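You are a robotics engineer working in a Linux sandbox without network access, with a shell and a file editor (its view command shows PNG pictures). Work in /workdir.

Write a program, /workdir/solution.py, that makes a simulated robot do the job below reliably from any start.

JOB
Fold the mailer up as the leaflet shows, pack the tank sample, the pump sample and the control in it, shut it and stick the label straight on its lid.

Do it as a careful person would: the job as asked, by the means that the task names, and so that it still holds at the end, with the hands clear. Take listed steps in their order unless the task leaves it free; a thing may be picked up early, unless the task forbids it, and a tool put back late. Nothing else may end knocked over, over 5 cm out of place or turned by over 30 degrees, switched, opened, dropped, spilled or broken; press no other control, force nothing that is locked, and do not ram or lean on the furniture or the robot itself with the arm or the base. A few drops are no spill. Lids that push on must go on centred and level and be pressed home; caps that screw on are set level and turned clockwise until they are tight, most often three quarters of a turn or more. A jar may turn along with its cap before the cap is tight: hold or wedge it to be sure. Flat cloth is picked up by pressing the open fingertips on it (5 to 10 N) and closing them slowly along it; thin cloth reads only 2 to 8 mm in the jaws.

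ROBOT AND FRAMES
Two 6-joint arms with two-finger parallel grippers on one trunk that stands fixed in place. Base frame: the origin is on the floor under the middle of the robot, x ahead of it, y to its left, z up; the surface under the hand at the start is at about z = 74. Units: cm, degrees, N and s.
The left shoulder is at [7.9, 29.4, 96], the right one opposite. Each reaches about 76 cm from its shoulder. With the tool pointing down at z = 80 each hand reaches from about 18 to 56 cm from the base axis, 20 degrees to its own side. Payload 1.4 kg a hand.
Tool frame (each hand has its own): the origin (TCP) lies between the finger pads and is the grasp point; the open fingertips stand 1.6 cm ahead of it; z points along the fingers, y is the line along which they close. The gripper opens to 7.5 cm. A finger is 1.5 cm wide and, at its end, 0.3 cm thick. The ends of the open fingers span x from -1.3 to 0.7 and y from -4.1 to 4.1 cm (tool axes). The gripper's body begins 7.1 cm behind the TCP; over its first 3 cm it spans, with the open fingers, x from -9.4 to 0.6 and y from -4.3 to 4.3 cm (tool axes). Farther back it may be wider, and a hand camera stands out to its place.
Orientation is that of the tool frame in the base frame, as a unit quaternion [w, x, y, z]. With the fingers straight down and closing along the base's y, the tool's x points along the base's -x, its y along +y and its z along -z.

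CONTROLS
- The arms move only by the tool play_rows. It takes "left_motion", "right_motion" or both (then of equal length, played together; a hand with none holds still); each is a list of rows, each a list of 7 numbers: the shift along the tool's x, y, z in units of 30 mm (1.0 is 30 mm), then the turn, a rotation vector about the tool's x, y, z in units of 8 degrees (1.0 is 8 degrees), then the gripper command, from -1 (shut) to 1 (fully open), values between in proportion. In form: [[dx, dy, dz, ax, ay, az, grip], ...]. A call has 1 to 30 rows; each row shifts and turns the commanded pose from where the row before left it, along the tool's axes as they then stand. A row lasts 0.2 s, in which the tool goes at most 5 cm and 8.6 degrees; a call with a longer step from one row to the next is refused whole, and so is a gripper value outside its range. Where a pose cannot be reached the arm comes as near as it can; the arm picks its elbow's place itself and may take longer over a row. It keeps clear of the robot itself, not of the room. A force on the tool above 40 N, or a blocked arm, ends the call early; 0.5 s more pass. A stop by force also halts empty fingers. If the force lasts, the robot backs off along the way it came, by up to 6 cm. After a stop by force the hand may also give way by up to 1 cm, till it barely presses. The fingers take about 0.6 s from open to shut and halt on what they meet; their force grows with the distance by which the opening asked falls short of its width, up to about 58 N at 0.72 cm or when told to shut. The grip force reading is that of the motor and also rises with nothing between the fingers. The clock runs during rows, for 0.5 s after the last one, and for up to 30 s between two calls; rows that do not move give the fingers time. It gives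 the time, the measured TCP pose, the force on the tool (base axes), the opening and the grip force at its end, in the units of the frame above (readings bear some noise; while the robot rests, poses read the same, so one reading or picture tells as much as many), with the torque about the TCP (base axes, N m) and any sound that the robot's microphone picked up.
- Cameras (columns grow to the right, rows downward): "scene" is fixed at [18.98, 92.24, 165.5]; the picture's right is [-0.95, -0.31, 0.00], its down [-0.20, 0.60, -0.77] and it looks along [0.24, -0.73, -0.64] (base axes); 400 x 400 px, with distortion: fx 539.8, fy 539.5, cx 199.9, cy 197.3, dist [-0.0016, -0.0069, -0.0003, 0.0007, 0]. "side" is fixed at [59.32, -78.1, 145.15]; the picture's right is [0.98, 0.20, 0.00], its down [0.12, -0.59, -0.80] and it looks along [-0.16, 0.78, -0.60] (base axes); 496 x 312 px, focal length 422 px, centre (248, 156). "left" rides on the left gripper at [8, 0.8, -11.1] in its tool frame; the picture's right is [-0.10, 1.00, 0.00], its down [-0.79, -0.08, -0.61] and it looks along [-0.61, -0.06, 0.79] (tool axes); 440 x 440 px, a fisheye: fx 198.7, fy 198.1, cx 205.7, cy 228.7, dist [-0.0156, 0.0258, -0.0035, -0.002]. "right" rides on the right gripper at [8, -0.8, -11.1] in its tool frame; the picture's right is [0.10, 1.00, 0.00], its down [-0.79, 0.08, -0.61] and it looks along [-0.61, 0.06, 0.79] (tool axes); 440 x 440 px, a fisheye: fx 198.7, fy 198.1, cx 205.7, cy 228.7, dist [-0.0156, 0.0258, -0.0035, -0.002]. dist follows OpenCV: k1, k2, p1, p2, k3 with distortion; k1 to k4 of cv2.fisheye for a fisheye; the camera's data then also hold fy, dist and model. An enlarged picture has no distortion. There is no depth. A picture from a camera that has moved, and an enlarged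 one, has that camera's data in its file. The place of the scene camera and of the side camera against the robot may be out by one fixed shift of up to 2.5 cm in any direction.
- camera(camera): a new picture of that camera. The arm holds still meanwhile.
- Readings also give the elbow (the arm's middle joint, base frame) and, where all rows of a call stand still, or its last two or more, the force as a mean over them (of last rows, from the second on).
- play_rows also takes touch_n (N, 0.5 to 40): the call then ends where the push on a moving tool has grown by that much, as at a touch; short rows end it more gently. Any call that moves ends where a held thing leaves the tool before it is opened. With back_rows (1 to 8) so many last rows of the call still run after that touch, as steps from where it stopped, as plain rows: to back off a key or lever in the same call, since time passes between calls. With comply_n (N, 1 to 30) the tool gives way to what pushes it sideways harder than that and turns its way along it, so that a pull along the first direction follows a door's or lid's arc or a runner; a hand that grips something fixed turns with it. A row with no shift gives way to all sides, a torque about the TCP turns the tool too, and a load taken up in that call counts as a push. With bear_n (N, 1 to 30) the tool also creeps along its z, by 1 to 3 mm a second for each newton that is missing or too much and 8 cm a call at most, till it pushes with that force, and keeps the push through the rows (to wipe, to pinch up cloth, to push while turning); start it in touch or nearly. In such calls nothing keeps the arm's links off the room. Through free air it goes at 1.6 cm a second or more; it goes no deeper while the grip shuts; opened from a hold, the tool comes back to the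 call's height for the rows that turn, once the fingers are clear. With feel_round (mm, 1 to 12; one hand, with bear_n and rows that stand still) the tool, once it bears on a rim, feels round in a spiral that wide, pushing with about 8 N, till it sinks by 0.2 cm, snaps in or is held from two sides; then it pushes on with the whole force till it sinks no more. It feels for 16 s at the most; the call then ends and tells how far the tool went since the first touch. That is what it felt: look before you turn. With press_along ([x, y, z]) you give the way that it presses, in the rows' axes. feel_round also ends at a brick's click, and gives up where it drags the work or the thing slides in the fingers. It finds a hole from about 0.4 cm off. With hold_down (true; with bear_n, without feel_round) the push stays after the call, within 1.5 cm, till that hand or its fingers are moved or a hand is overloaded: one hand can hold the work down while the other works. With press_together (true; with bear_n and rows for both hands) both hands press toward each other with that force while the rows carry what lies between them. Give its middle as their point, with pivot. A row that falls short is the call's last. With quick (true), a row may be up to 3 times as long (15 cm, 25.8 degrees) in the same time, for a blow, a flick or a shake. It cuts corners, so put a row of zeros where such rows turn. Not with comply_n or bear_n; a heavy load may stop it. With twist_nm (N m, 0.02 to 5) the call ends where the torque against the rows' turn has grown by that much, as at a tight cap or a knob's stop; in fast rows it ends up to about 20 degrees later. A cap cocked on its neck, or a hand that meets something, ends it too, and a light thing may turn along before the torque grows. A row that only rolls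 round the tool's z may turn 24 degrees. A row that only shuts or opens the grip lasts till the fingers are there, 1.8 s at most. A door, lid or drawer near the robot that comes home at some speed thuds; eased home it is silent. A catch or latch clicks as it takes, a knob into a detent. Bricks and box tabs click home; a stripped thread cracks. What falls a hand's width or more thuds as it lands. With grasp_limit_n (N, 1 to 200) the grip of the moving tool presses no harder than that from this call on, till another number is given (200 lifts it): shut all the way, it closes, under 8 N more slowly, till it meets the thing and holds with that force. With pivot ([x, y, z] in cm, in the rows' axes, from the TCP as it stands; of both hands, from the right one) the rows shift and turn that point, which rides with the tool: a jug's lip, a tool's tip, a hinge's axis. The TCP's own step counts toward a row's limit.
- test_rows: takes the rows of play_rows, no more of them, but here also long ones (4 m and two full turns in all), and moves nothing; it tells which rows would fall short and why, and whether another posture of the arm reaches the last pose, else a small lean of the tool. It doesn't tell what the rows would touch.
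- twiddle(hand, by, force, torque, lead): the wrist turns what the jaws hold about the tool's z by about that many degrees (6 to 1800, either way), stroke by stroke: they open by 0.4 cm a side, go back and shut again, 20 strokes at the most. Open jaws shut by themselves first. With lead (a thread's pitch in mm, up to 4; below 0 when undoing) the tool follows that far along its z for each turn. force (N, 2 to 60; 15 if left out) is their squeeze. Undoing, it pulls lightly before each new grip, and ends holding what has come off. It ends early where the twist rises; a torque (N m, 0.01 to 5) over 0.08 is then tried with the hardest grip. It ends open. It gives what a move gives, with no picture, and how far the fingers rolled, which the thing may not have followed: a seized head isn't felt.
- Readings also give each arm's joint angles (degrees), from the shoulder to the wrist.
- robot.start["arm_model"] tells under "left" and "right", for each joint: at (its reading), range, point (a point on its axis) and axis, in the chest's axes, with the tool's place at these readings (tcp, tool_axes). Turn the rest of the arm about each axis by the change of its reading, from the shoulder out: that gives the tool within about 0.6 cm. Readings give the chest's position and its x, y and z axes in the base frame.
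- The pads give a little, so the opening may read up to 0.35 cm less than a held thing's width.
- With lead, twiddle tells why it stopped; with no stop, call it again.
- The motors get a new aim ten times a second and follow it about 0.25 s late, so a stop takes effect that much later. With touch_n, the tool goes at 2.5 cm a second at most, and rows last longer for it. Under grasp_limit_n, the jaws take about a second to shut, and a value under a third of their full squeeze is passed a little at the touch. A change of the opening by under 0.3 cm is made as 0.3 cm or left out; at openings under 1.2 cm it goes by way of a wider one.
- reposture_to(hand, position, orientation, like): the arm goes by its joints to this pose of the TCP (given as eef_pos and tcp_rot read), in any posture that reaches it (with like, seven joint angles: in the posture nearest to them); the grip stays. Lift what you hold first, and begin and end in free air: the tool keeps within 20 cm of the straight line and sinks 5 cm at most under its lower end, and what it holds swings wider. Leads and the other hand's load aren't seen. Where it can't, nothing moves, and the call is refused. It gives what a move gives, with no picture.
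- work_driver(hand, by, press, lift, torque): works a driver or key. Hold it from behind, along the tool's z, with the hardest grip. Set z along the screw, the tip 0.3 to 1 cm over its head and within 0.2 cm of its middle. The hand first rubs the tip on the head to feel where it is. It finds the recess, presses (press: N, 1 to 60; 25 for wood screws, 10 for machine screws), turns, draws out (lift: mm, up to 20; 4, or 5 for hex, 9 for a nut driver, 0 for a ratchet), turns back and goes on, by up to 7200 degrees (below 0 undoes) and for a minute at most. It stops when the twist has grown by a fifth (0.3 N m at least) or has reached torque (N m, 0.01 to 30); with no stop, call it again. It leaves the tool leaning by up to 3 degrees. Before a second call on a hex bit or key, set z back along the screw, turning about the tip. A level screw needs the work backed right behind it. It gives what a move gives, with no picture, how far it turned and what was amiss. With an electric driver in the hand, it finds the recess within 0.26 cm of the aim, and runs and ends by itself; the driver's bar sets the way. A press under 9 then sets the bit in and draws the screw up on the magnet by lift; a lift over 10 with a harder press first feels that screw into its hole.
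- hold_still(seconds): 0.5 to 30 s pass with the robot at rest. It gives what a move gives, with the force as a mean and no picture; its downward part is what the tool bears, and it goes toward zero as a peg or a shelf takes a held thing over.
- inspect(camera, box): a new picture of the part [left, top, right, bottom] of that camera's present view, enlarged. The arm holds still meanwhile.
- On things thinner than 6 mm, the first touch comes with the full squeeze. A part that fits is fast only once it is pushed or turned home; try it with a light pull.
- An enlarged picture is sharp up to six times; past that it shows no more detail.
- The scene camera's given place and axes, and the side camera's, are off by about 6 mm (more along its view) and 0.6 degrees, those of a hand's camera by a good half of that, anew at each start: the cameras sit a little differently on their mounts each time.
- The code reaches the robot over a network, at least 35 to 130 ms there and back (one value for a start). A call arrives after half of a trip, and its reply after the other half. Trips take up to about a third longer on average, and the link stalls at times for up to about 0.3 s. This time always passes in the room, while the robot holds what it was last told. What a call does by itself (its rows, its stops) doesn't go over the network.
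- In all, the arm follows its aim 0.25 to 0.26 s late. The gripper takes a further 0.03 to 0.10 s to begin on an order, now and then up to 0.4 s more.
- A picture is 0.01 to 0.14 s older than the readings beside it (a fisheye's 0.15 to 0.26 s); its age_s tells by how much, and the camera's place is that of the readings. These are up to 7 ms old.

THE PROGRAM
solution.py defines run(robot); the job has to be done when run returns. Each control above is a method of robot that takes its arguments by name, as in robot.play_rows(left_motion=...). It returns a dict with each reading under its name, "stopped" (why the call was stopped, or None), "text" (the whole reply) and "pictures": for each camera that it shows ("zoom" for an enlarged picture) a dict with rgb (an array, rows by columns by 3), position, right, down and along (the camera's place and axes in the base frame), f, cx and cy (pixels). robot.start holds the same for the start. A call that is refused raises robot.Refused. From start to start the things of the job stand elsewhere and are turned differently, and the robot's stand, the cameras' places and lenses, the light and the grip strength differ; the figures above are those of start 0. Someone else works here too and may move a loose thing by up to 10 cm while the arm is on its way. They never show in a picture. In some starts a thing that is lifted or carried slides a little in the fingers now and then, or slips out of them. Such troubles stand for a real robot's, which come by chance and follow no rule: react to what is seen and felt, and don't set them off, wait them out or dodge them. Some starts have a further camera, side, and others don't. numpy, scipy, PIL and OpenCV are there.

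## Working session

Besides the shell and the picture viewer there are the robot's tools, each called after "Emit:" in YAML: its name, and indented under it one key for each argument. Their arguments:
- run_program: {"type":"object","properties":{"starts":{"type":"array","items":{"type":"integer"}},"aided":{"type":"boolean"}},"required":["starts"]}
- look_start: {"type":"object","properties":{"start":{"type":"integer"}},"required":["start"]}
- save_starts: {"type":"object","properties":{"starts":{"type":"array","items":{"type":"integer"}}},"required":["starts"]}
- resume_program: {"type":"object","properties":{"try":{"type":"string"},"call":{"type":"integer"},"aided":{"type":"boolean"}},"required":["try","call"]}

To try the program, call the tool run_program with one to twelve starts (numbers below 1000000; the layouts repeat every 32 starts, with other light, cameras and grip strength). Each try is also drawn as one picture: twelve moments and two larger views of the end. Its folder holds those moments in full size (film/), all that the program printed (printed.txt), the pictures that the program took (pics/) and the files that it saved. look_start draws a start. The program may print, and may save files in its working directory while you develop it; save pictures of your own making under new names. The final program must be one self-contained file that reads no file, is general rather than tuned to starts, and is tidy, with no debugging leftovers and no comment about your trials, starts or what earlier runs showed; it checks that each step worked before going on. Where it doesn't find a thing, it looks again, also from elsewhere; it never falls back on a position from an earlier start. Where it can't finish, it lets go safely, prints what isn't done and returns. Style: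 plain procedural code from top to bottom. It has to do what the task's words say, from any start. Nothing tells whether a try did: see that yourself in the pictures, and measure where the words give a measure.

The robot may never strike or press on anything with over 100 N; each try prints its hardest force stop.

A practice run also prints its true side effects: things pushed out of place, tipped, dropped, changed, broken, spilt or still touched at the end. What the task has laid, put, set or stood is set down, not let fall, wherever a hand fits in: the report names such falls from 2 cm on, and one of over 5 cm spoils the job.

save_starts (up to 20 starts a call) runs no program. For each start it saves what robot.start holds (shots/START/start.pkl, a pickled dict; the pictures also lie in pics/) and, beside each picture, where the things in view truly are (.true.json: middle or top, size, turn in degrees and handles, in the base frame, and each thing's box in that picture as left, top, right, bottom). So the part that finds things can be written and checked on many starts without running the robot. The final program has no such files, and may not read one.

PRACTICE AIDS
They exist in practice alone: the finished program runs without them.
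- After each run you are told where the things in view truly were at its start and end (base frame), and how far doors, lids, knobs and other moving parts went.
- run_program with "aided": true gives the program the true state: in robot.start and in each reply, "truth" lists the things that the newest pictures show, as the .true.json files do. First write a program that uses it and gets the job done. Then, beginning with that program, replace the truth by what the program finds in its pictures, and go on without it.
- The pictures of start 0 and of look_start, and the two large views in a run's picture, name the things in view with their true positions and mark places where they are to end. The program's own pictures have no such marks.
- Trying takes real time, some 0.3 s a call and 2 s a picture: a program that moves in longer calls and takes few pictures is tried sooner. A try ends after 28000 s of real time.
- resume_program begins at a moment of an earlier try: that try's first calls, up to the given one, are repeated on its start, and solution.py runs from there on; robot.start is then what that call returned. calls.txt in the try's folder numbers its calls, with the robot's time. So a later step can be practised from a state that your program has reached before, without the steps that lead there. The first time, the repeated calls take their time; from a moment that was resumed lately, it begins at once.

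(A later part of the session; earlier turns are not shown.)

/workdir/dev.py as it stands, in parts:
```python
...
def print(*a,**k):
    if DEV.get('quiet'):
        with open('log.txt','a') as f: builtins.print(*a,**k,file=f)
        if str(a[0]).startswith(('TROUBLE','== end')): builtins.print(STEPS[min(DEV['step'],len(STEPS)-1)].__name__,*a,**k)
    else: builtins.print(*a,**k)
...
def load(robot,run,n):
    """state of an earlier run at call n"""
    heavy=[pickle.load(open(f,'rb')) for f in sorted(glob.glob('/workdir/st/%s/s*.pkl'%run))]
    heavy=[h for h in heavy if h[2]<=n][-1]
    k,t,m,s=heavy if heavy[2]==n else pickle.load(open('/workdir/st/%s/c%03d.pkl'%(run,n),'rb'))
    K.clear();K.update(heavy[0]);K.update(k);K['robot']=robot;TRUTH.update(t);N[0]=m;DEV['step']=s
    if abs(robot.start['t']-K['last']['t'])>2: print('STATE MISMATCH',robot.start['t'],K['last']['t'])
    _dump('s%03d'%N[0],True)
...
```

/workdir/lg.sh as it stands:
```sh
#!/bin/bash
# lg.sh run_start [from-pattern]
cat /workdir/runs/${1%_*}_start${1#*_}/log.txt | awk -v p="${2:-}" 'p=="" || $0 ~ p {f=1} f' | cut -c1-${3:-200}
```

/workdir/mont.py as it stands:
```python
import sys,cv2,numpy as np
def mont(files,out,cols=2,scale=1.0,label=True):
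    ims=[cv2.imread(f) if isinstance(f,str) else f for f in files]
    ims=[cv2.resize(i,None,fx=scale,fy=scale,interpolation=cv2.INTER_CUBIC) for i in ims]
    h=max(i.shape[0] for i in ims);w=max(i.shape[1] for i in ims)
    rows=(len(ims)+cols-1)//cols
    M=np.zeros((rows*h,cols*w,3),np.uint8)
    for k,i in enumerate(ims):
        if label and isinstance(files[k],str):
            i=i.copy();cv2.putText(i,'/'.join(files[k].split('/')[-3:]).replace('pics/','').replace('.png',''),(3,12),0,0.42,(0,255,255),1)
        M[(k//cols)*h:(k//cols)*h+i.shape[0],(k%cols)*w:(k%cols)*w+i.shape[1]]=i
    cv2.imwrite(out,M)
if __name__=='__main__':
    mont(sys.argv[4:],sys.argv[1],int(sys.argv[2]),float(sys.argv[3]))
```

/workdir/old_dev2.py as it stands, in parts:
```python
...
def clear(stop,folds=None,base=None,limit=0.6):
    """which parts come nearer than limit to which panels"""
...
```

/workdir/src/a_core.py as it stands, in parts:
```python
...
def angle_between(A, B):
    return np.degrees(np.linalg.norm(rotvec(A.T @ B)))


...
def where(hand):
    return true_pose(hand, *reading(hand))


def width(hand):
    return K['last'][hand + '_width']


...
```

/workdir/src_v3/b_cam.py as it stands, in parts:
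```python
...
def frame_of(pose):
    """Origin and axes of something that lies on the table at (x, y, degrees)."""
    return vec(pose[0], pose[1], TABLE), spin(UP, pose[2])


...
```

Emit:
run_program:
  starts: [1,2,12,0,14,29]
  aided: true

```text
start 1: the program ran to its end; ended at 104 s after 70 calls; force stops 0; side effects: none; picture: runs/111_start1/film.png
truly, at the start (base frame, cm): mailer middle [50.8, -9.8, 74.1], turned 74.0 degrees; tank sample middle [50.9, 18.1, 75.7], turned 72.0 degrees; mailer inside top [50.4, -9.7, 74.3], turned 74.0 degrees; pump sample middle [48.7, 26.4, 75.7], turned -85.0 degrees; control middle [58.1, 19.2, 75.7], turned -99.0 degrees; label middle [55.6, -37.4, 81.5], turned -83.0 degrees; mailer left lid wing middle [32.8, -14.9, 74.1], turned to 0.0 degrees (shut 90.0, open 0.0); mailer left back ear middle [40.3, -18.0, 74.1], turned to 0.0 degrees (shut 90.0, open 0.0); red lead middle [43.4, 56.0, 74.2]; mailer lid middle [35.5, -5.4, 74.1], turned to -0.0 degrees (shut 90.0, open 0.0); mailer left outer wall middle [47.6, -21.1, 74.1], turned to -0.0 degrees (shut 90.0, open 0.0); mailer back wall middle [43.1, -7.6, 74.1], turned to -0.0 degrees (shut 90.0, open 0.0); mailer left wall top middle [46.7, -24.2, 74.1], turned to -0.0 degrees (shut 90.0, open 0.0); white lead middle [43.4, 44.0, 74.2]; mailer left inner wall middle [45.8, -27.3, 74.1], turned to -0.0 degrees (shut 90.0, open 0.0); mailer tuck flap middle [28.3, -3.4, 74.1], turned to -0.0 degrees (shut 90.0, open 0.0)
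truly, at the end (base frame, cm): mailer middle [43.5, -15.0, 74.2], turned 48.0 degrees; tank sample middle [50.9, 18.1, 75.7], turned 72.0 degrees; mailer inside top [43.2, -14.7, 74.3], turned 48.0 degrees; pump sample middle [48.7, 26.4, 75.7], turned -85.0 degrees; control middle [58.1, 19.2, 75.7], turned -99.0 degrees; label middle [55.6, -37.4, 81.5], turned -83.0 degrees; mailer right lid wing middle [38.1, 3.0, 74.2], turned to 0.1 degrees (shut 90.0, open 0.0); mailer back wall middle [37.5, -9.6, 74.2], turned to 0.0 degrees (shut 90.0, open 0.0); mailer front wall middle [49.5, -20.3, 74.2], turned to 0.2 degrees (shut 90.0, open 0.0); mailer right outer wall middle [51.3, -6.2, 74.2], turned to 0.1 degrees (shut 90.0, open 0.0); mailer right back ear middle [44.7, -1.7, 74.2], turned to 0.2 degrees (shut 90.0, open 0.0); mailer tuck flap middle [26.0, 0.6, 74.2], turned to -0.0 degrees (shut 90.0, open 0.0); mailer right front ear middle [56.5, -12.2, 74.2], turned to 0.0 degrees (shut 90.0, open 0.0); mailer right wall top middle [53.5, -3.8, 74.2], turned to 0.0 degrees (shut 90.0, open 0.0); mailer left outer wall middle [35.7, -23.7, 74.2], turned to 0.0 degrees (shut 90.0, open 0.0); mailer lid middle [31.6, -4.4, 74.2], turned to -0.0 degrees (shut 90.0, open 0.0)
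truly, parts that move: mailer left lid wing turns from 90 (shut) to 0 (open) degrees: 0 at the start, 0 to 0.1 on the way, 0.1 at the end; mailer left back ear turns from 90 (shut) to 0 (open) degrees: 0 at the start, 0 to 0 on the way, 0 at the end; mailer lid turns from 90 (shut) to 0 (open) degrees: -0 at the start, -0.1 to -0 on the way, -0 at the end; mailer left outer wall turns from 90 (shut) to 0 (open) degrees: -0 at the start, -0 to -0 on the way, 0 at the end; mailer back wall turns from 90 (shut) to 0 (open) degrees: -0 at the start, -0 to 0.1 on the way, 0 at the end; mailer left wall top turns from 90 (shut) to 0 (open) degrees: -0 at the start, -0 to -0 on the way, -0 at the end; mailer left inner wall turns from 90 (shut) to 0 (open) degrees: -0 at the start, -0 to -0 on the way, -0 at the end; mailer tuck flap turns from 90 (shut) to 0 (open) degrees: -0 at the start, -0.2 to -0 on the way, -0 at the end
lift_front_wall TROUBLE 69 the left and the right hand was stopped (stopped in row 2 (left hand): the arm was blocked (hand on something outside); the commanded pose is now the measured one)

start 2: the program ran to its end; ended at 297 s after 201 calls; force stops 0; side effects: lab box back is still touched; lab box left dust is still touched; lab box left back ear is still touched; picture: runs/111_start2/film.png
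truly, at the start (base frame, cm): mailer middle [37.7, -2.3, 74.1], turned -110.0 degrees; tank sample middle [53.2, 17.0, 75.7], turned -116.0 degrees; mailer inside top [38.1, -2.4, 74.3], turned -110.0 degrees; pump sample middle [63.0, 26.7, 75.7], turned 57.0 degrees; control middle [51.3, 31.8, 75.7], turned 22.0 degrees; label middle [49.5, -28.3, 81.5], turned -109.0 degrees; mailer right front ear middle [26.6, -9.7, 74.1], turned to -0.0 degrees (shut 90.0, open 0.0); mailer front wall middle [30.2, 0.5, 74.1], turned to 0.0 degrees (shut 90.0, open 0.0); mailer right outer wall middle [33.7, -13.3, 74.1], turned to -0.0 degrees (shut 90.0, open 0.0); mailer right wall top middle [32.6, -16.4, 74.1], turned to -0.0 degrees (shut 90.0, open 0.0); mailer right inner wall middle [31.5, -19.3, 74.1], turned to -0.0 degrees (shut 90.0, open 0.0); mailer left front ear middle [33.9, 10.5, 74.1], turned to -0.0 degrees (shut 90.0, open 0.0); mailer right back ear middle [41.5, -15.1, 74.1], turned to 0.0 degrees (shut 90.0, open 0.0); mailer back wall middle [45.3, -5.0, 74.1], turned to -0.0 degrees (shut 90.0, open 0.0); mailer left outer wall middle [41.7, 8.8, 74.1], turned to -0.0 degrees (shut 90.0, open 0.0); mailer left wall top middle [42.8, 11.8, 74.1], turned to -0.0 degrees (shut 90.0, open 0.0)
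truly, at the end (base frame, cm): mailer middle [40.8, 4.3, 74.2], turned -88.0 degrees; tank sample middle [40.2, 32.4, 75.7], turned -115.0 degrees; mailer inside top [41.2, 4.3, 74.3], turned -88.0 degrees; pump sample middle [63.0, 26.7, 75.7], turned 57.0 degrees; control middle [51.3, 31.8, 75.7], turned 22.0 degrees; label middle [49.5, -28.3, 81.5], turned -109.0 degrees; mailer left back ear middle [45.8, 15.2, 76.9], turned to -1.0 degrees (shut 90.0, open 0.0); mailer left lid wing middle [46.3, 14.3, 84.9], turned to -0.4 degrees (shut 90.0, open 0.0); mailer left outer wall middle [40.4, 16.0, 74.2], turned to 0.1 degrees (shut 90.0, open 0.0); mailer back wall middle [46.1, 4.5, 77.1], turned to 86.2 degrees (shut 90.0, open 0.0); mailer left wall top middle [40.2, 19.3, 74.2], turned to -0.0 degrees (shut 90.0, open 0.0); mailer lid middle [46.6, 4.5, 84.9], turned to 0.1 degrees (shut 90.0, open 0.0); mailer front wall middle [35.7, 4.1, 77.0], turned to 91.3 degrees (shut 90.0, open 0.0); mailer right front ear middle [35.2, -6.5, 76.9], turned to -23.2 degrees (shut 90.0, open 0.0); mailer left inner wall middle [40.1, 22.4, 74.2], turned to 0.0 degrees (shut 90.0, open 0.0); mailer left front ear middle [34.4, 14.6, 76.9], turned to -23.2 degrees (shut 90.0, open 0.0)
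truly, parts that move: mailer right front ear turns from 90 (shut) to 0 (open) degrees: -0 at the start, -50.1 to -0 on the way, -23.2 at the end; mailer front wall turns from 90 (shut) to 0 (open) degrees: 0 at the start, 0 to 154.7 on the way, 91.3 at the end; mailer right outer wall turns from 90 (shut) to 0 (open) degrees: -0 at the start, -0 to 2.6 on the way, 0 at the end; mailer right wall top turns from 90 (shut) to 0 (open) degrees: -0 at the start, -0 to 10.9 on the way, 10.9 at the end; mailer right inner wall turns from 90 (shut) to 0 (open) degrees: -0 at the start, -0 to 8.9 on the way, 1.3 at the end; mailer left front ear turns from 90 (shut) to 0 (open) degrees: -0 at the start, -50.1 to -0 on the way, -23.2 at the end; mailer right back ear turns from 90 (shut) to 0 (open) degrees: 0 at the start, 0 to 0.4 on the way, 0.4 at the end; mailer back wall turns from 90 (shut) to 0 (open) degrees: -0 at the start, -1.7 to 129.5 on the way, 86.2 at the end
stand_front_wall TROUBLE 200 the front wall does not stay up

start 12: the program ran to its end; ended at 327 s after 221 calls; force stops 0; side effects: lab box back is still touched; lab box left dust is still touched; lab box left back ear is still touched; picture: runs/111_start12/film.png
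truly, at the start (base frame, cm): mailer middle [43.2, 3.9, 74.1], turned -119.0 degrees; tank sample middle [53.4, 36.7, 75.7], turned -76.0 degrees; mailer inside top [43.6, 3.7, 74.3], turned -119.0 degrees; pump sample middle [57.9, 16.2, 75.7], turned 32.0 degrees; control middle [48.7, 30.4, 75.7], turned 35.0 degrees; label middle [57.9, -33.4, 81.5], turned -64.0 degrees; mailer right front ear middle [31.1, -1.6, 74.1], turned to -0.0 degrees (shut 90.0, open 0.0); mailer right inner wall middle [34.4, -11.9, 74.1], turned to -0.0 degrees (shut 90.0, open 0.0); mailer right wall top middle [35.9, -9.2, 74.1], turned to -0.0 degrees (shut 90.0, open 0.0); mailer right outer wall middle [37.5, -6.4, 74.1], turned to -0.0 degrees (shut 90.0, open 0.0); white lead middle [38.4, 49.0, 74.2]; mailer front wall middle [36.2, 7.8, 74.1], turned to 0.0 degrees (shut 90.0, open 0.0); mailer right back ear middle [44.9, -9.3, 74.1], turned to 0.0 degrees (shut 90.0, open 0.0); red lead middle [38.4, 61.0, 74.2]; mailer back wall middle [50.3, -0.1, 74.1], turned to -0.0 degrees (shut 90.0, open 0.0); mailer right lid wing middle [52.4, -12.5, 74.1], turned to 0.0 degrees (shut 90.0, open 0.0)
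truly, at the end (base frame, cm): mailer middle [42.2, 0.6, 74.2], turned -82.0 degrees; tank sample middle [53.4, 36.7, 75.7], turned -76.0 degrees; mailer inside top [42.6, 0.6, 74.3], turned -82.0 degrees; pump sample middle [57.1, 27.9, 75.7], turned 31.0 degrees; control middle [48.7, 30.4, 75.7], turned 35.0 degrees; label middle [57.9, -33.4, 81.5], turned -64.0 degrees; mailer left back ear middle [46.0, 11.9, 76.9], turned to -0.6 degrees (shut 90.0, open 0.0); mailer left lid wing middle [46.4, 11.1, 85.0], turned to -0.2 degrees (shut 90.0, open 0.0); mailer left outer wall middle [40.6, 12.2, 74.2], turned to 0.8 degrees (shut 90.0, open 0.0); mailer right front ear middle [37.9, -10.8, 77.0], turned to 4.6 degrees (shut 90.0, open 0.0); mailer back wall middle [47.4, 1.3, 77.1], turned to 87.6 degrees (shut 90.0, open 0.0); mailer left wall top middle [40.2, 15.4, 74.2], turned to -0.2 degrees (shut 90.0, open 0.0); mailer front wall middle [36.3, -0.2, 77.0], turned to 73.7 degrees (shut 90.0, open 0.0); mailer right lid wing middle [49.1, -8.3, 85.1], turned to -0.5 degrees (shut 90.0, open 0.0); mailer right back ear middle [46.4, -7.9, 77.1], turned to 77.8 degrees (shut 90.0, open 0.0); mailer lid middle [47.7, 1.4, 85.0], turned to -0.0 degrees (shut 90.0, open 0.0)
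truly, parts that move: mailer right front ear turns from 90 (shut) to 0 (open) degrees: -0 at the start, -11.3 to 20.7 on the way, 4.6 at the end; mailer right inner wall turns from 90 (shut) to 0 (open) degrees: -0 at the start, -0 to 22.7 on the way, 15.3 at the end; mailer right wall top turns from 90 (shut) to 0 (open) degrees: -0 at the start, -0 to 156.4 on the way, 149.6 at the end; mailer right outer wall turns from 90 (shut) to 0 (open) degrees: -0 at the start, -2.1 to 4.5 on the way, -1.3 at the end; mailer front wall turns from 90 (shut) to 0 (open) degrees: 0 at the start, 0 to 141.9 on the way, 73.7 at the end; mailer right back ear turns from 90 (shut) to 0 (open) degrees: 0 at the start, -0.7 to 133.6 on the way, 77.8 at the end; mailer back wall turns from 90 (shut) to 0 (open) degrees: -0 at the start, -1.6 to 130.3 on the way, 87.6 at the end; mailer right lid wing turns from 90 (shut) to 0 (open) degrees: 0 at the start, -0.6 to 14.3 on the way, -0.5 at the end
fold_right_side TROUBLE 220 the right side wall did not click home

start 0: the program ran to its end; ended at 306 s after 209 calls; force stops 0; side effects: lab box back is still touched; lab box left dust is still touched; lab box left back ear is still touched; picture: runs/111_start0/film.png
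truly, at the start (base frame, cm): mailer middle [38.9, -0.7, 74.1], turned -102.0 degrees; tank sample middle [42.1, 31.8, 75.7], turned -121.0 degrees; mailer inside top [39.3, -0.8, 74.3], turned -102.0 degrees; pump sample middle [55.2, 18.7, 75.7], turned -37.0 degrees; control middle [60.1, 28.1, 75.7], turned -14.0 degrees; label middle [55.5, -27.8, 81.5], turned -85.0 degrees; mailer left inner wall middle [42.7, 17.0, 74.1], turned to -0.0 degrees (shut 90.0, open 0.0); mailer left wall top middle [42.0, 13.9, 74.1], turned to -0.0 degrees (shut 90.0, open 0.0); mailer left front ear middle [33.4, 11.4, 74.1], turned to -0.0 degrees (shut 90.0, open 0.0); mailer left outer wall middle [41.3, 10.8, 74.1], turned to -0.0 degrees (shut 90.0, open 0.0); mailer left back ear middle [48.9, 8.1, 74.1], turned to 0.0 degrees (shut 90.0, open 0.0); mailer front wall middle [31.0, 1.0, 74.1], turned to 0.0 degrees (shut 90.0, open 0.0); mailer left lid wing middle [56.6, 5.5, 74.1], turned to 0.0 degrees (shut 90.0, open 0.0); mailer back wall middle [46.8, -2.4, 74.1], turned to -0.0 degrees (shut 90.0, open 0.0); mailer lid middle [54.5, -4.1, 74.1], turned to -0.0 degrees (shut 90.0, open 0.0); white lead middle [38.4, 49.0, 74.2]
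truly, at the end (base frame, cm): mailer middle [41.3, 3.0, 74.3], turned -78.0 degrees; tank sample middle [42.1, 31.8, 75.7], turned -121.0 degrees; mailer inside top [41.7, 3.1, 74.4], turned -78.0 degrees; pump sample middle [49.7, 27.9, 75.7], turned -37.0 degrees; control middle [60.1, 28.1, 75.7], turned -14.0 degrees; label middle [55.5, -27.8, 81.5], turned -85.0 degrees; mailer left back ear middle [44.2, 14.6, 77.0], turned to 0.5 degrees (shut 90.0, open 0.0); mailer left lid wing middle [44.9, 13.9, 85.1], turned to 0.4 degrees (shut 90.0, open 0.0); mailer right wall top middle [43.0, -5.3, 80.2], turned to 77.4 degrees (shut 90.0, open 0.0); mailer right front ear middle [39.9, -6.0, 77.3], turned to 89.4 degrees (shut 90.0, open 0.0); mailer left outer wall middle [38.8, 14.5, 74.2], turned to 0.6 degrees (shut 90.0, open 0.0); mailer right inner wall middle [43.0, -4.9, 77.5], turned to 101.8 degrees (shut 90.0, open 0.0); mailer right outer wall middle [43.1, -5.6, 77.3], turned to 89.6 degrees (shut 90.0, open 0.0); mailer left wall top middle [38.2, 17.7, 74.2], turned to -0.0 degrees (shut 90.0, open 0.0); mailer back wall middle [46.5, 4.2, 77.3], turned to 85.7 degrees (shut 90.0, open 0.0); mailer front wall middle [35.9, 1.9, 77.1], turned to 83.1 degrees (shut 90.0, open 0.0)
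truly, parts that move: mailer left inner wall turns from 90 (shut) to 0 (open) degrees: -0 at the start, -0 to -0 on the way, -0 at the end; mailer left wall top turns from 90 (shut) to 0 (open) degrees: -0 at the start, -0.1 to -0 on the way, -0 at the end; mailer left front ear turns from 90 (shut) to 0 (open) degrees: -0 at the start, -8.6 to 0.1 on the way, -1 at the end; mailer left outer wall turns from 90 (shut) to 0 (open) degrees: -0 at the start, -0 to 1 on the way, 0.6 at the end; mailer left back ear turns from 90 (shut) to 0 (open) degrees: 0 at the start, -2.9 to 3.5 on the way, 0.5 at the end; mailer front wall turns from 90 (shut) to 0 (open) degrees: 0 at the start, 0 to 140.7 on the way, 83.1 at the end; mailer left lid wing turns from 90 (shut) to 0 (open) degrees: 0 at the start, -1.3 to 2.4 on the way, 0.4 at the end; mailer back wall turns from 90 (shut) to 0 (open) degrees: -0 at the start, -1.2 to 129.3 on the way, 85.7 at the end
fold_right_side TROUBLE 208 the right side wall did not click home

start 14: the program ran to its end; ended at 339 s after 221 calls; force stops 1, the hardest at 40 N; side effects: lab label feed tipped; picture: runs/111_start14/film.png
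truly, at the start (base frame, cm): mailer middle [51.2, 4.2, 74.1], turned 103.0 degrees; tank sample middle [65.4, 19.6, 75.7], turned -145.0 degrees; mailer inside top [50.8, 4.1, 74.3], turned 103.0 degrees; pump sample middle [49.3, 33.0, 75.7], turned -36.0 degrees; control middle [36.1, 22.5, 75.7], turned -6.0 degrees; label middle [38.0, -27.8, 81.5], turned -77.0 degrees; mailer right lid wing middle [33.4, 10.2, 74.1], turned to 0.0 degrees (shut 90.0, open 0.0); mailer right back ear middle [41.1, 12.9, 74.1], turned to 0.0 degrees (shut 90.0, open 0.0); mailer tuck flap middle [28.3, -1.0, 74.1], turned to 0.0 degrees (shut 90.0, open 0.0); mailer left lid wing middle [37.8, -8.9, 74.1], turned to 0.0 degrees (shut 90.0, open 0.0); mailer lid middle [35.6, 0.6, 74.1], turned to -0.0 degrees (shut 90.0, open 0.0); mailer right inner wall middle [47.1, 21.9, 74.1], turned to -0.0 degrees (shut 90.0, open 0.0); mailer right wall top middle [47.8, 18.8, 74.1], turned to -0.0 degrees (shut 90.0, open 0.0); mailer right outer wall middle [48.5, 15.7, 74.1], turned to -0.0 degrees (shut 90.0, open 0.0); mailer back wall middle [43.3, 2.4, 74.1], turned to -0.0 degrees (shut 90.0, open 0.0); mailer left back ear middle [45.9, -8.0, 74.1], turned to 0.0 degrees (shut 90.0, open 0.0)
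truly, at the end (base frame, cm): mailer middle [41.8, -0.5, 74.2], turned 34.0 degrees; tank sample middle [61.0, 27.6, 75.7], turned -144.0 degrees; mailer inside top [41.5, -0.2, 74.3], turned 34.0 degrees; pump sample middle [56.9, 31.9, 75.7], turned -56.0 degrees; control middle [62.6, 33.8, 75.7], turned 35.0 degrees; label middle [41.3, -41.5, 80.0], turned -83.0 degrees; mailer left front ear middle [37.3, -13.1, 74.2], turned to 0.0 degrees (shut 90.0, open 0.0); mailer back wall middle [37.2, 6.2, 74.1], turned to 0.0 degrees (shut 90.0, open 0.0); mailer right back ear middle [46.2, 12.1, 74.2], turned to 0.7 degrees (shut 90.0, open 0.0); mailer right lid wing middle [40.9, 18.2, 74.2], turned to 0.2 degrees (shut 90.0, open 0.0); mailer lid middle [32.8, 12.7, 74.2], turned to 0.0 degrees (shut 90.0, open 0.0); mailer right outer wall middle [51.5, 6.1, 74.2], turned to 0.1 degrees (shut 90.0, open 0.0); mailer front wall middle [46.3, -7.1, 74.2], turned to 0.1 degrees (shut 90.0, open 0.0); mailer left outer wall middle [32.0, -7.1, 74.2], turned to -0.0 degrees (shut 90.0, open 0.0); mailer left wall top middle [29.4, -8.9, 74.1], turned to 0.0 degrees (shut 90.0, open 0.0); mailer right wall top middle [54.1, 7.9, 74.2], turned to 0.1 degrees (shut 90.0, open 0.0)
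truly, parts that move: mailer right lid wing turns from 90 (shut) to 0 (open) degrees: 0 at the start, -0.3 to 0.2 on the way, 0.2 at the end; mailer right back ear turns from 90 (shut) to 0 (open) degrees: 0 at the start, 0 to 0.7 on the way, 0.7 at the end; mailer tuck flap turns from 90 (shut) to 0 (open) degrees: 0 at the start, 0 to 0.3 on the way, -0 at the end; mailer left lid wing turns from 90 (shut) to 0 (open) degrees: 0 at the start, 0 to 0.2 on the way, 0.2 at the end; mailer lid turns from 90 (shut) to 0 (open) degrees: -0 at the start, -0.1 to 0.1 on the way, 0 at the end; mailer right inner wall turns from 90 (shut) to 0 (open) degrees: -0 at the start, -0 to 0.1 on the way, 0 at the end; mailer right wall top turns from 90 (shut) to 0 (open) degrees: -0 at the start, -0 to 0.1 on the way, 0.1 at the end; mailer right outer wall turns from 90 (shut) to 0 (open) degrees: -0 at the start, -0 to 0.2 on the way, 0.1 at the end
lift_front_wall TROUBLE 220 the left and the right hand was stopped (stopped in row 2 (right hand): the force on the tool passed its limit at 40 N (the readings are from after the stop); the commanded pose is now the measured one)

start 29: the program ran to its end; ended at 237 s after 168 calls; force stops 1, the hardest at 40 N; side effects: lab box front is still touched; picture: runs/111_start29/film.png
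truly, at the start (base frame, cm): mailer middle [39.6, -6.9, 74.1], turned -90.0 degrees; tank sample middle [58.1, 24.5, 75.7], turned -67.0 degrees; mailer inside top [40.0, -6.9, 74.3], turned -90.0 degrees; pump sample middle [47.1, 17.0, 75.7], turned -46.0 degrees; control middle [58.3, 9.7, 75.7], turned 124.0 degrees; label middle [48.1, -35.8, 81.5], turned -74.0 degrees; mailer right outer wall middle [39.6, -18.6, 74.1], turned to -0.0 degrees (shut 90.0, open 0.0); mailer right front ear middle [31.7, -17.6, 74.1], turned to -0.0 degrees (shut 90.0, open 0.0); mailer right wall top middle [39.6, -21.9, 74.1], turned to -0.0 degrees (shut 90.0, open 0.0); red lead middle [38.4, 56.0, 74.2]; mailer right inner wall middle [39.6, -25.0, 74.1], turned to -0.0 degrees (shut 90.0, open 0.0); white lead middle [38.4, 44.0, 74.2]; mailer front wall middle [31.6, -6.9, 74.1], turned to 0.0 degrees (shut 90.0, open 0.0); mailer right back ear middle [47.5, -17.6, 74.1], turned to 0.0 degrees (shut 90.0, open 0.0); mailer back wall middle [47.7, -6.9, 74.1], turned to -0.0 degrees (shut 90.0, open 0.0); red plug middle [50.4, 53.8, 74.6], turned -90.0 degrees
truly, at the end (base frame, cm): mailer middle [40.5, 1.1, 74.2], turned -89.0 degrees; tank sample middle [58.1, 24.5, 75.7], turned -67.0 degrees; mailer inside top [40.9, 1.1, 74.4], turned -89.0 degrees; pump sample middle [46.9, 33.9, 75.7], turned -65.0 degrees; control middle [51.6, 29.9, 75.7], turned 104.0 degrees; label middle [48.1, -35.8, 81.5], turned -74.0 degrees; mailer front wall middle [36.3, 1.0, 77.0], turned to 108.2 degrees (shut 90.0, open 0.0); mailer right front ear middle [36.5, -9.7, 76.9], turned to 0.2 degrees (shut 90.0, open 0.0); mailer right outer wall middle [40.8, -10.6, 74.2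], turned to 0.2 degrees (shut 90.0, open 0.0); mailer right wall top middle [40.9, -13.9, 74.2], turned to -0.1 degrees (shut 90.0, open 0.0); mailer back wall middle [48.6, 1.3, 74.1], turned to 0.7 degrees (shut 90.0, open 0.0); mailer left front ear middle [36.0, 11.7, 76.9], turned to 0.1 degrees (shut 90.0, open 0.0); mailer right back ear middle [48.7, -9.4, 74.2], turned to 0.3 degrees (shut 90.0, open 0.0); mailer right inner wall middle [41.0, -17.0, 74.2], turned to 0.0 degrees (shut 90.0, open 0.0); mailer left outer wall middle [40.2, 12.8, 74.2], turned to 0.1 degrees (shut 90.0, open 0.0); mailer left back ear middle [48.2, 12.0, 74.2], turned to 0.6 degrees (shut 90.0, open 0.0)
truly, parts that move: mailer right outer wall turns from 90 (shut) to 0 (open) degrees: -0 at the start, -0 to 0.8 on the way, 0.2 at the end; mailer right front ear turns from 90 (shut) to 0 (open) degrees: -0 at the start, -0 to 0.2 on the way, 0.2 at the end; mailer right wall top turns from 90 (shut) to 0 (open) degrees: -0 at the start, -0.2 to -0 on the way, -0.1 at the end; mailer right inner wall turns from 90 (shut) to 0 (open) degrees: -0 at the start, -0 to 0.2 on the way, 0 at the end; mailer front wall turns from 90 (shut) to 0 (open) degrees: 0 at the start, 0 to 121 on the way, 108.2 at the end; mailer right back ear turns from 90 (shut) to 0 (open) degrees: 0 at the start, 0 to 0.3 on the way, 0.3 at the end; mailer back wall turns from 90 (shut) to 0 (open) degrees: -0 at the start, -0.1 to 0.7 on the way, 0.7 at the end; mailer left inner wall turns from 90 (shut) to 0 (open) degrees: -0 at the start, -0.1 to -0 on the way, -0.1 at the end
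lift_front_wall TROUBLE 167 the right hand was stopped (stopped in row 2 (right hand): the force on the tool passed its limit at 40 N (the readings are from after the stop); the commanded pose is now the measured one)
```

```bash
cd /workdir && for r in 1 14 29; do echo "--- $r"; ./lg.sh 111_$r '== 2' 170 | tail -32; done
```

```text
--- 1
== 2 lift_front_wall call 41 t=63 wall=119
   #45 [50.8 -9.8 74] err [0 0 0]  ~fr=0(-0)
   #53 [50.8 -9.8 74] err [0 0 0] 
   ! 66 F [31 6]
   ! 67 stopped in row 2 (left hand): the arm was blocked (hand on something outside); the commanded pose is now the measured one
TROUBLE 69 the left and the right hand was stopped (stopped in row 2 (left hand): the arm was blocked (hand on something outside); the commanded pose is now the measured 
   #70 [43.5 -15 48] err [-3.9 4 -80.5] 
    fail l lag=[0 0 -0.1]/0.2 w=0.00 push=[0 0 0 0 0 0] r lag=[0 -0.1 0]/0.4 w=0.00 push=[0 0 0 0 0 0]
--- 14
== 2 lift_front_wall call 41 t=64 wall=121
   #44 [51.2 4.2 103] err [-0.1 0 0]  ~fr=0(-2)
   #46 tank sample [64.47 19.68] err [0.11 -0.05]
   #56 pump sample [48.14 33.15] err [-0.12 0.02]
   #66 control [35 22.58] err [-0.06 -0.05]
   #81 [51.2 4.2 103] err [0 0 0.1] 
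   ! 95 F [30 9]
   ! 100 left hand out of reach, approached as far as the arm can: row 1 (row 1: the arm would meet the other arm; short by 0.7 cm and 1.0 degrees)
   #108 [43.5 -1.2 48] err [-7.8 1.5 -113]  ~fr=0(-2)
   #114 [43.5 -1.2 48] err [-6.4 0.3 -111] 
   #118 [43.5 -1.2 48] err [-6.5 0 -111.2]  ~fr=0(-2)
   #125 [43.5 -1.2 48] err [-7.6 1 -111.8] 
   #129 [43.5 -1.2 48] err [-8 1 -112.5]  fr=0(-2)
   #136 [43.5 -1.2 48] err [-6.4 0.1 -111.1] 
   #140 [43.5 -1.2 48] err [-6.6 -0.6 -112.4]  ~fr=0(-2)
   #147 [43.5 -1.2 48] err [-7.9 0.8 -112.7] 
   #151 [43.5 -1.2 48] err [-7.6 0.8 -111.7]  fr=0(-2)
   #159 [43.5 -1.2 48] err [-6.7 0.8 -109.9] 
   #163 [43.5 -1.2 48] err [-7 0.9 -110.4]  fr=0(-2)
   #171 [43.5 -1.2 48] err [-6.3 0.7 -109.1] 
   #186 [41.8 -0.6 34] err [-9.2 5.7 -128.4]  fr=0(-2)
   #193 [41.8 -0.6 34] err [-8 3.4 -115.2] 
   #197 [41.8 -0.6 34] err [-7.2 2.8 -111.5]  ~fr=0(-2)
   #205 [41.8 -0.6 34] err [-6 2.5 -109.2] 
   #209 [41.8 -0.6 34] err [-6 2.4 -109.2]  fr=0(-2)
   #216 [41.8 -0.6 34] err [-5.9 2.2 -108.8] 
   ! 218 stopped in row 2 (right hand): the force on the tool passed its limit at 40 N (the readings are from after the stop); the commanded pose is now the measured one
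TROUBLE 220 the left and the right hand was stopped (stopped in row 2 (right hand): the force on the tool passed its limit at 40 N (the readings are from after the stop);
   #221 [41.8 -0.5 34] err [-5.9 2.1 -108.8] 
    fail l lag=[0 0 0]/0.0 w=0.00 push=[0 0 0 0 0 0] r lag=[0 0 0]/0.1 w=0.00 push=[0 0 0 0 0 0]
--- 29
== 2 lift_front_wall call 41 t=64 wall=115
   #45 [39.6 -6.9 -90] err [0 0 0]  ~fr=0(-0)
   #47 control [57.53 9.48] err [0.16 -0.06]
   #57 pump sample [46.3 16.77] err [0.12 -0.07]
   #72 [39.6 -6.9 -90] err [0 0 0] 
   #84 [36.8 -1.1 -88] err [0 -0.1 0.5]  ~fr=0(-0)
   #96 [36.9 -1.2 -88] err [0 0 0.5]  fr=7(7)
   #107 [37.7 -1.1 -87] err [0 0 -0.4]  fr=11(11)
   #118 [38.7 -0.9 -87] err [0 0 -0.3]  fr=20(20)
   #129 [41 -0.6 -88] err [0 0 -0.2]  fr=27(27)
   #136 [41 -0.6 -88] err [0 0 -0.3] 
   #148 [37.2 0 -87] err [0 0 0.3]  ~fr=27(27)
   #160 [38.9 0.3 -87] err [0 0 0.2]  fr=33(33)
   ! 165 F [1 31]
   ! 166 stopped in row 2 (right hand): the force on the tool passed its limit at 40 N (the readings are from after the stop); the commanded pose is now the measured one
TROUBLE 167 the right hand was stopped (stopped in row 2 (right hand): the force on the tool passed its limit at 40 N (the readings are from after the stop); the commande
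   #168 [40.5 1.1 -89] err [-1.6 -0.8 2.2]  fr=108
    fail r lag=[0.4 0.2 0.2]/0.8 w=1.06 push=[0 0 0 0 0 0]
```

```bash
cd /workdir && cat t_lag.py | head -20; cat pics.sh; ls runs/111_start1/pics | tail -12 | tr '\n' ' '; ls runs/111_start1/film | tr '\n' ' '; sed -n 50,72p runs/111_start1/calls.txt | cut -c1-150
```

```text
from dev import *
import sys
run,a,b=sys.argv[1],int(sys.argv[2]),int(sys.argv[3]);prev=None
for n in range(a,b):
    k,t,m,s=pickle.load(open('st/%s/c%03d.pkl'%(run,n),'rb'));K.clear();K.update(k)
    o=[]
    for h in HANDS:
        p,R,q=reading(h);c,C,_=K['command'][h]
        o.append('%s %s %.1f push%.0f'%(h[0],np.round(c-p,1),angle_between(R,C),np.linalg.norm(K['push'][h][:3])))
    if o!=prev: print(n,*o,*[l for l in K['last']['text'].split('\n') if 'reach' in l or 'stopped' in l][:1])
    prev=o
#!/bin/bash
# usage: pics.sh cols scale [pattern] [rundir]
d=${4:-$(ls -d runs/* | tail -1)}
python3 mont.py v/a.png $1 $2 $(ls $d/pics/*.png | grep -v 000_ | grep -E "${3:-.}")
054_right.json 054_right.png 061_zoom.json 061_zoom.png 062_zoom.json 062_zoom.png 063_left.json 063_left.png 064_right.json 064_right.png 084_zoom.json 084_zoom.png 00_0s.png 01_11s.png 02_19s.png 03_33s.png 04_42s.png 05_56s.png 06_56s.png 07_69s.png 08_76s.png 09_91s.png 10_96s.png 11_104s.png 50 87.1 s inspect
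51 87.2 s inspect
52 87.3 s camera
53 87.3 s camera
54 89.2 s play_rows
55 90.3 s play_rows
56 91.3 s play_rows
57 92.3 s play_rows
58 93.4 s play_rows
59 94.3 s play_rows
60 95.4 s play_rows
61 96.4 s play_rows
62 97.4 s play_rows
63 98.4 s play_rows
64 99.3 s play_rows
65 100.4 s play_rows
66 101.4 s play_rows
67 102.8 s play_rows
68 103.6 s reposture_to
69 104.3 s reposture_to
70 104.4 s inspect
```

View /workdir/runs/111_start1/film.png

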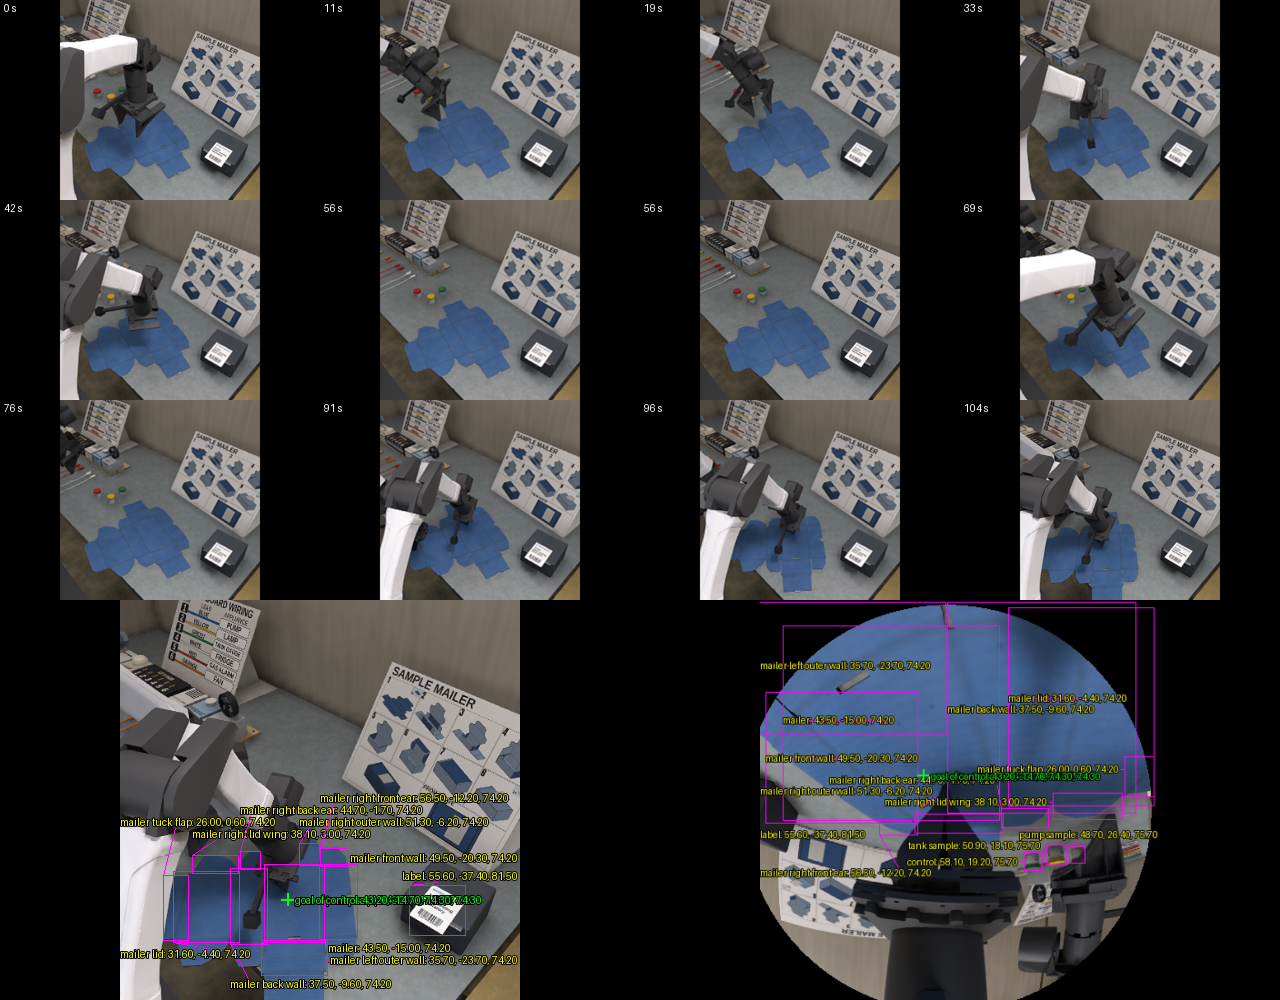

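```bash
cd /workdir && cat > t_path.py <<'EOF'
from dev import *
import sys
run,a,b=sys.argv[1],int(sys.argv[2]),int(sys.argv[3]);hs=sys.argv[4] if sys.argv[4:] else 'lr';loc=len(sys.argv)>5
heavy=[pickle.load(open(f,'rb')) for f in sorted(glob.glob('/workdir/st/%s/s*.pkl'%run))][-1][0]
print('near',heavy['near'])
for n in range(a,b):
    k,t,m,s=pickle.load(open('st/%s/c%03d.pkl'%(run,n),'rb'));K.clear();K.update(heavy);K.update(k)
    o=[]
    for h in HANDS:
        if h[0] not in hs: continue
        p,R=where(h);g,G=K['goal'][h];O,M=frame_of(K['pose']) if loc else (TABLE*UP,np.eye(3))
        o.append('%s tip%s lag%s/%.0f push%s F%s w%.2f'%(h[0],np.round(M.T@(p+R[:,2]*1.6-O),1),np.round(M.T@(p-g),1),angle_between(R,G),np.round(M.T@K['push'][h][:3]),np.round(M.T@K['last'][h+'_wrist_force']),width(h)))
    print(n,*o)
EOF
python3 t_path.py 111_1 54 68; python3 t_path.py 111_14 82 101 | sed -n '1p;3~2p'
```

```text
near 24.827444700182916
54 l tip[29.7 -3.2 0.7] lag[0.1 0 0.2]/0 push[0 0 0] F[-1 1 2] w0.00 r tip[53.3 -4.6 0.9] lag[0.2 -0.1 0.4]/0 push[0 0 0] F[2 1 1] w0.00
55 l tip[29.7 -2.7 0.3] lag[0.1 0.4 -0.2]/1 push[0 0 -8] F[-4 3 8] w0.00 r tip[53.1 -4.8 0.4] lag[0 -0.3 -0.1]/1 push[0 0 -8] F[0 0 11] w0.00
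56 l tip[30.6 -0.9 0.3] lag[0.6 -0.5 -0.2]/1 push[0 4 -8] F[0 -6 6] w0.00 r tip[53.4 -5.3 0.4] lag[0.5 0.4 -0.2]/1 push[-1 -3 -8] F[0 4 9] w0.00
57 l tip[31.8 1.4 0.3] lag[0.9 -0.6 -0.2]/2 push[1 4 -8] F[0 -5 4] w0.00 r tip[53.6 -6.2 0.4] lag[1 0.8 -0.1]/2 push[-1 -3 -8] F[1 5 7] w0.00
58 l tip[33.3 3.5 0.4] lag[0.9 -0.7 -0.2]/2 push[2 3 -8] F[0 -5 4] w0.00 r tip[53.4 -7.5 0.4] lag[1.1 0.8 -0.2]/3 push[-1 -3 -8] F[5 5 5] w0.00
59 l tip[35.3 5.9 0.3] lag[1 -0.3 -0.2]/2 push[3 3 -8] F[-3 -3 5] w0.00 r tip[53 -8.8 0.3] lag[1.2 0.8 -0.2]/3 push[-1 -3 -8] F[2 4 7] w0.00
60 l tip[37.4 7.6 0.4] lag[0.8 -0.1 -0.1]/2 push[3 2 -8] F[0 -3 3] w0.00 r tip[52.3 -10.1 0.3] lag[1.1 0.6 -0.3]/3 push[-2 -3 -8] F[-3 0 7] w0.00
61 l tip[38.3 8.4 0.1] lag[-0.8 -0.5 -0.4]/2 push[4 2 -8] F[-10 0 7] w0.00 r tip[51.9 -10.9 0.3] lag[1.4 0.9 -0.2]/3 push[-2 -3 -8] F[7 5 5] w0.00
62 l tip[38.5 8.4 0] lag[-3.2 -1.2 -0.4]/8 push[4 1 -8] F[-15 -2 12] w0.00 r tip[51 -11.8 0.3] lag[1.3 0.8 -0.2]/4 push[-2 -2 -8] F[3 2 6] w0.00
63 l tip[38.7 8.4 0] lag[-5.8 -1.6 -0.4]/13 push[4 1 -8] F[-15 -3 14] w0.00 r tip[50.1 -12.4 0.3] lag[1.4 0.7 -0.2]/3 push[-3 -2 -8] F[3 2 6] w0.00
64 l tip[38.8 8.4 -0.1] lag[-8.4 -1.6 -0.5]/19 push[4 0 -8] F[-14 -2 18] w0.00 r tip[49 -12.6 0.3] lag[1.4 0.7 -0.2]/3 push[-3 -1 -8] F[6 2 7] w0.00
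65 l tip[38.9 8.3 -0.1] lag[-10.8 -1.3 -0.5]/24 push[4 0 -8] F[-10 -4 20] w0.00 r tip[47.7 -12.8 0.3] lag[1.4 0.6 -0.3]/3 push[-3 0 -8] F[0 1 8] w0.00
66 l tip[38.9 8.2 -0.2] lag[-13 -0.8 -0.5]/29 push[4 -1 -8] F[-18 0 26] w0.00 r tip[46.1 -12.5 0.3] lag[1.2 0.6 -0.2]/3 push[-3 1 -8] F[1 -1 6] w0.00
67 l tip[36.9 8.4 0.5] lag[0 0 0]/0 push[0 0 0] F[1 -2 0] w0.00 r tip[45.3 -11.8 0.7] lag[0 0 0]/0 push[0 0 0] F[1 0 0] w0.00
near 23.25578415909146
83 l tip[30.8 5.6 0.3] lag[0 0.1 -0.2]/0 push[0 0 -8] F[-1 -1 8] w0.00 r tip[52.5 4.5 0.4] lag[-0.1 -0.4 -0.1]/1 push[0 0 -8] F[2 2 8] w0.00
85 l tip[31.4 11 0.3] lag[0.5 -0.9 -0.2]/2 push[0 4 -8] F[-4 -3 7] w0.00 r tip[51.9 4.7 0.3] lag[0.8 0.7 -0.2]/2 push[-3 -2 -8] F[4 2 8] w0.00
87 l tip[33.3 17.2 0.3] lag[0.3 -0.3 -0.2]/1 push[2 4 -8] F[1 -6 5] w0.00 r tip[50.4 4.3 0.3] lag[1 1.1 -0.3]/3 push[-3 -1 -8] F[3 2 8] w0.00
89 l tip[35.6 21.3 0] lag[-1.2 -0.1 -0.5]/2 push[3 3 -8] F[-9 -4 9] w0.00 r tip[48.6 3.6 0.3] lag[1.2 1.1 -0.2]/3 push[-3 -1 -8] F[5 3 6] w0.00
91 l tip[36.7 22.2 -0.1] lag[-4.7 -1.1 -0.5]/11 push[4 1 -8] F[-2 -4 11] w0.00 r tip[46.5 2.8 0.3] lag[1.3 0.8 -0.2]/3 push[-3 -1 -8] F[5 2 6] w0.00
93 l tip[36.9 22.2 -0.2] lag[-9.4 -0.8 -0.6]/20 push[4 -1 -8] F[-16 -2 17] w0.00 r tip[44.2 2.5 0.3] lag[1.3 0.7 -0.2]/3 push[-3 0 -8] F[4 2 5] w0.00
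95 l tip[36.9 21.9 -0.3] lag[-13.7 1.4 -0.6]/31 push[3 -2 -8] F[-20 5 22] w0.00 r tip[41.9 2.5 0.4] lag[1.3 0.7 -0.2]/3 push[-3 0 -8] F[6 3 7] w0.00
97 l tip[36.9 21.2 -0.1] lag[-17.1 5 -0.4]/38 push[2 -3 -8] F[4 8 12] w0.00 r tip[40.5 3.2 0.6] lag[2.1 1 0.1]/5 push[-3 1 -8] F[1 1 0] w0.00
99 l tip[37 19.3 -0.2] lag[-18.6 8.8 -0.5]/43 push[1 -4 -8] F[-2 18 21] w0.00 r tip[38.6 3.9 0.6] lag[2.3 1.2 0.1]/5 push[-3 1 -8] F[2 1 -2] w0.00
```

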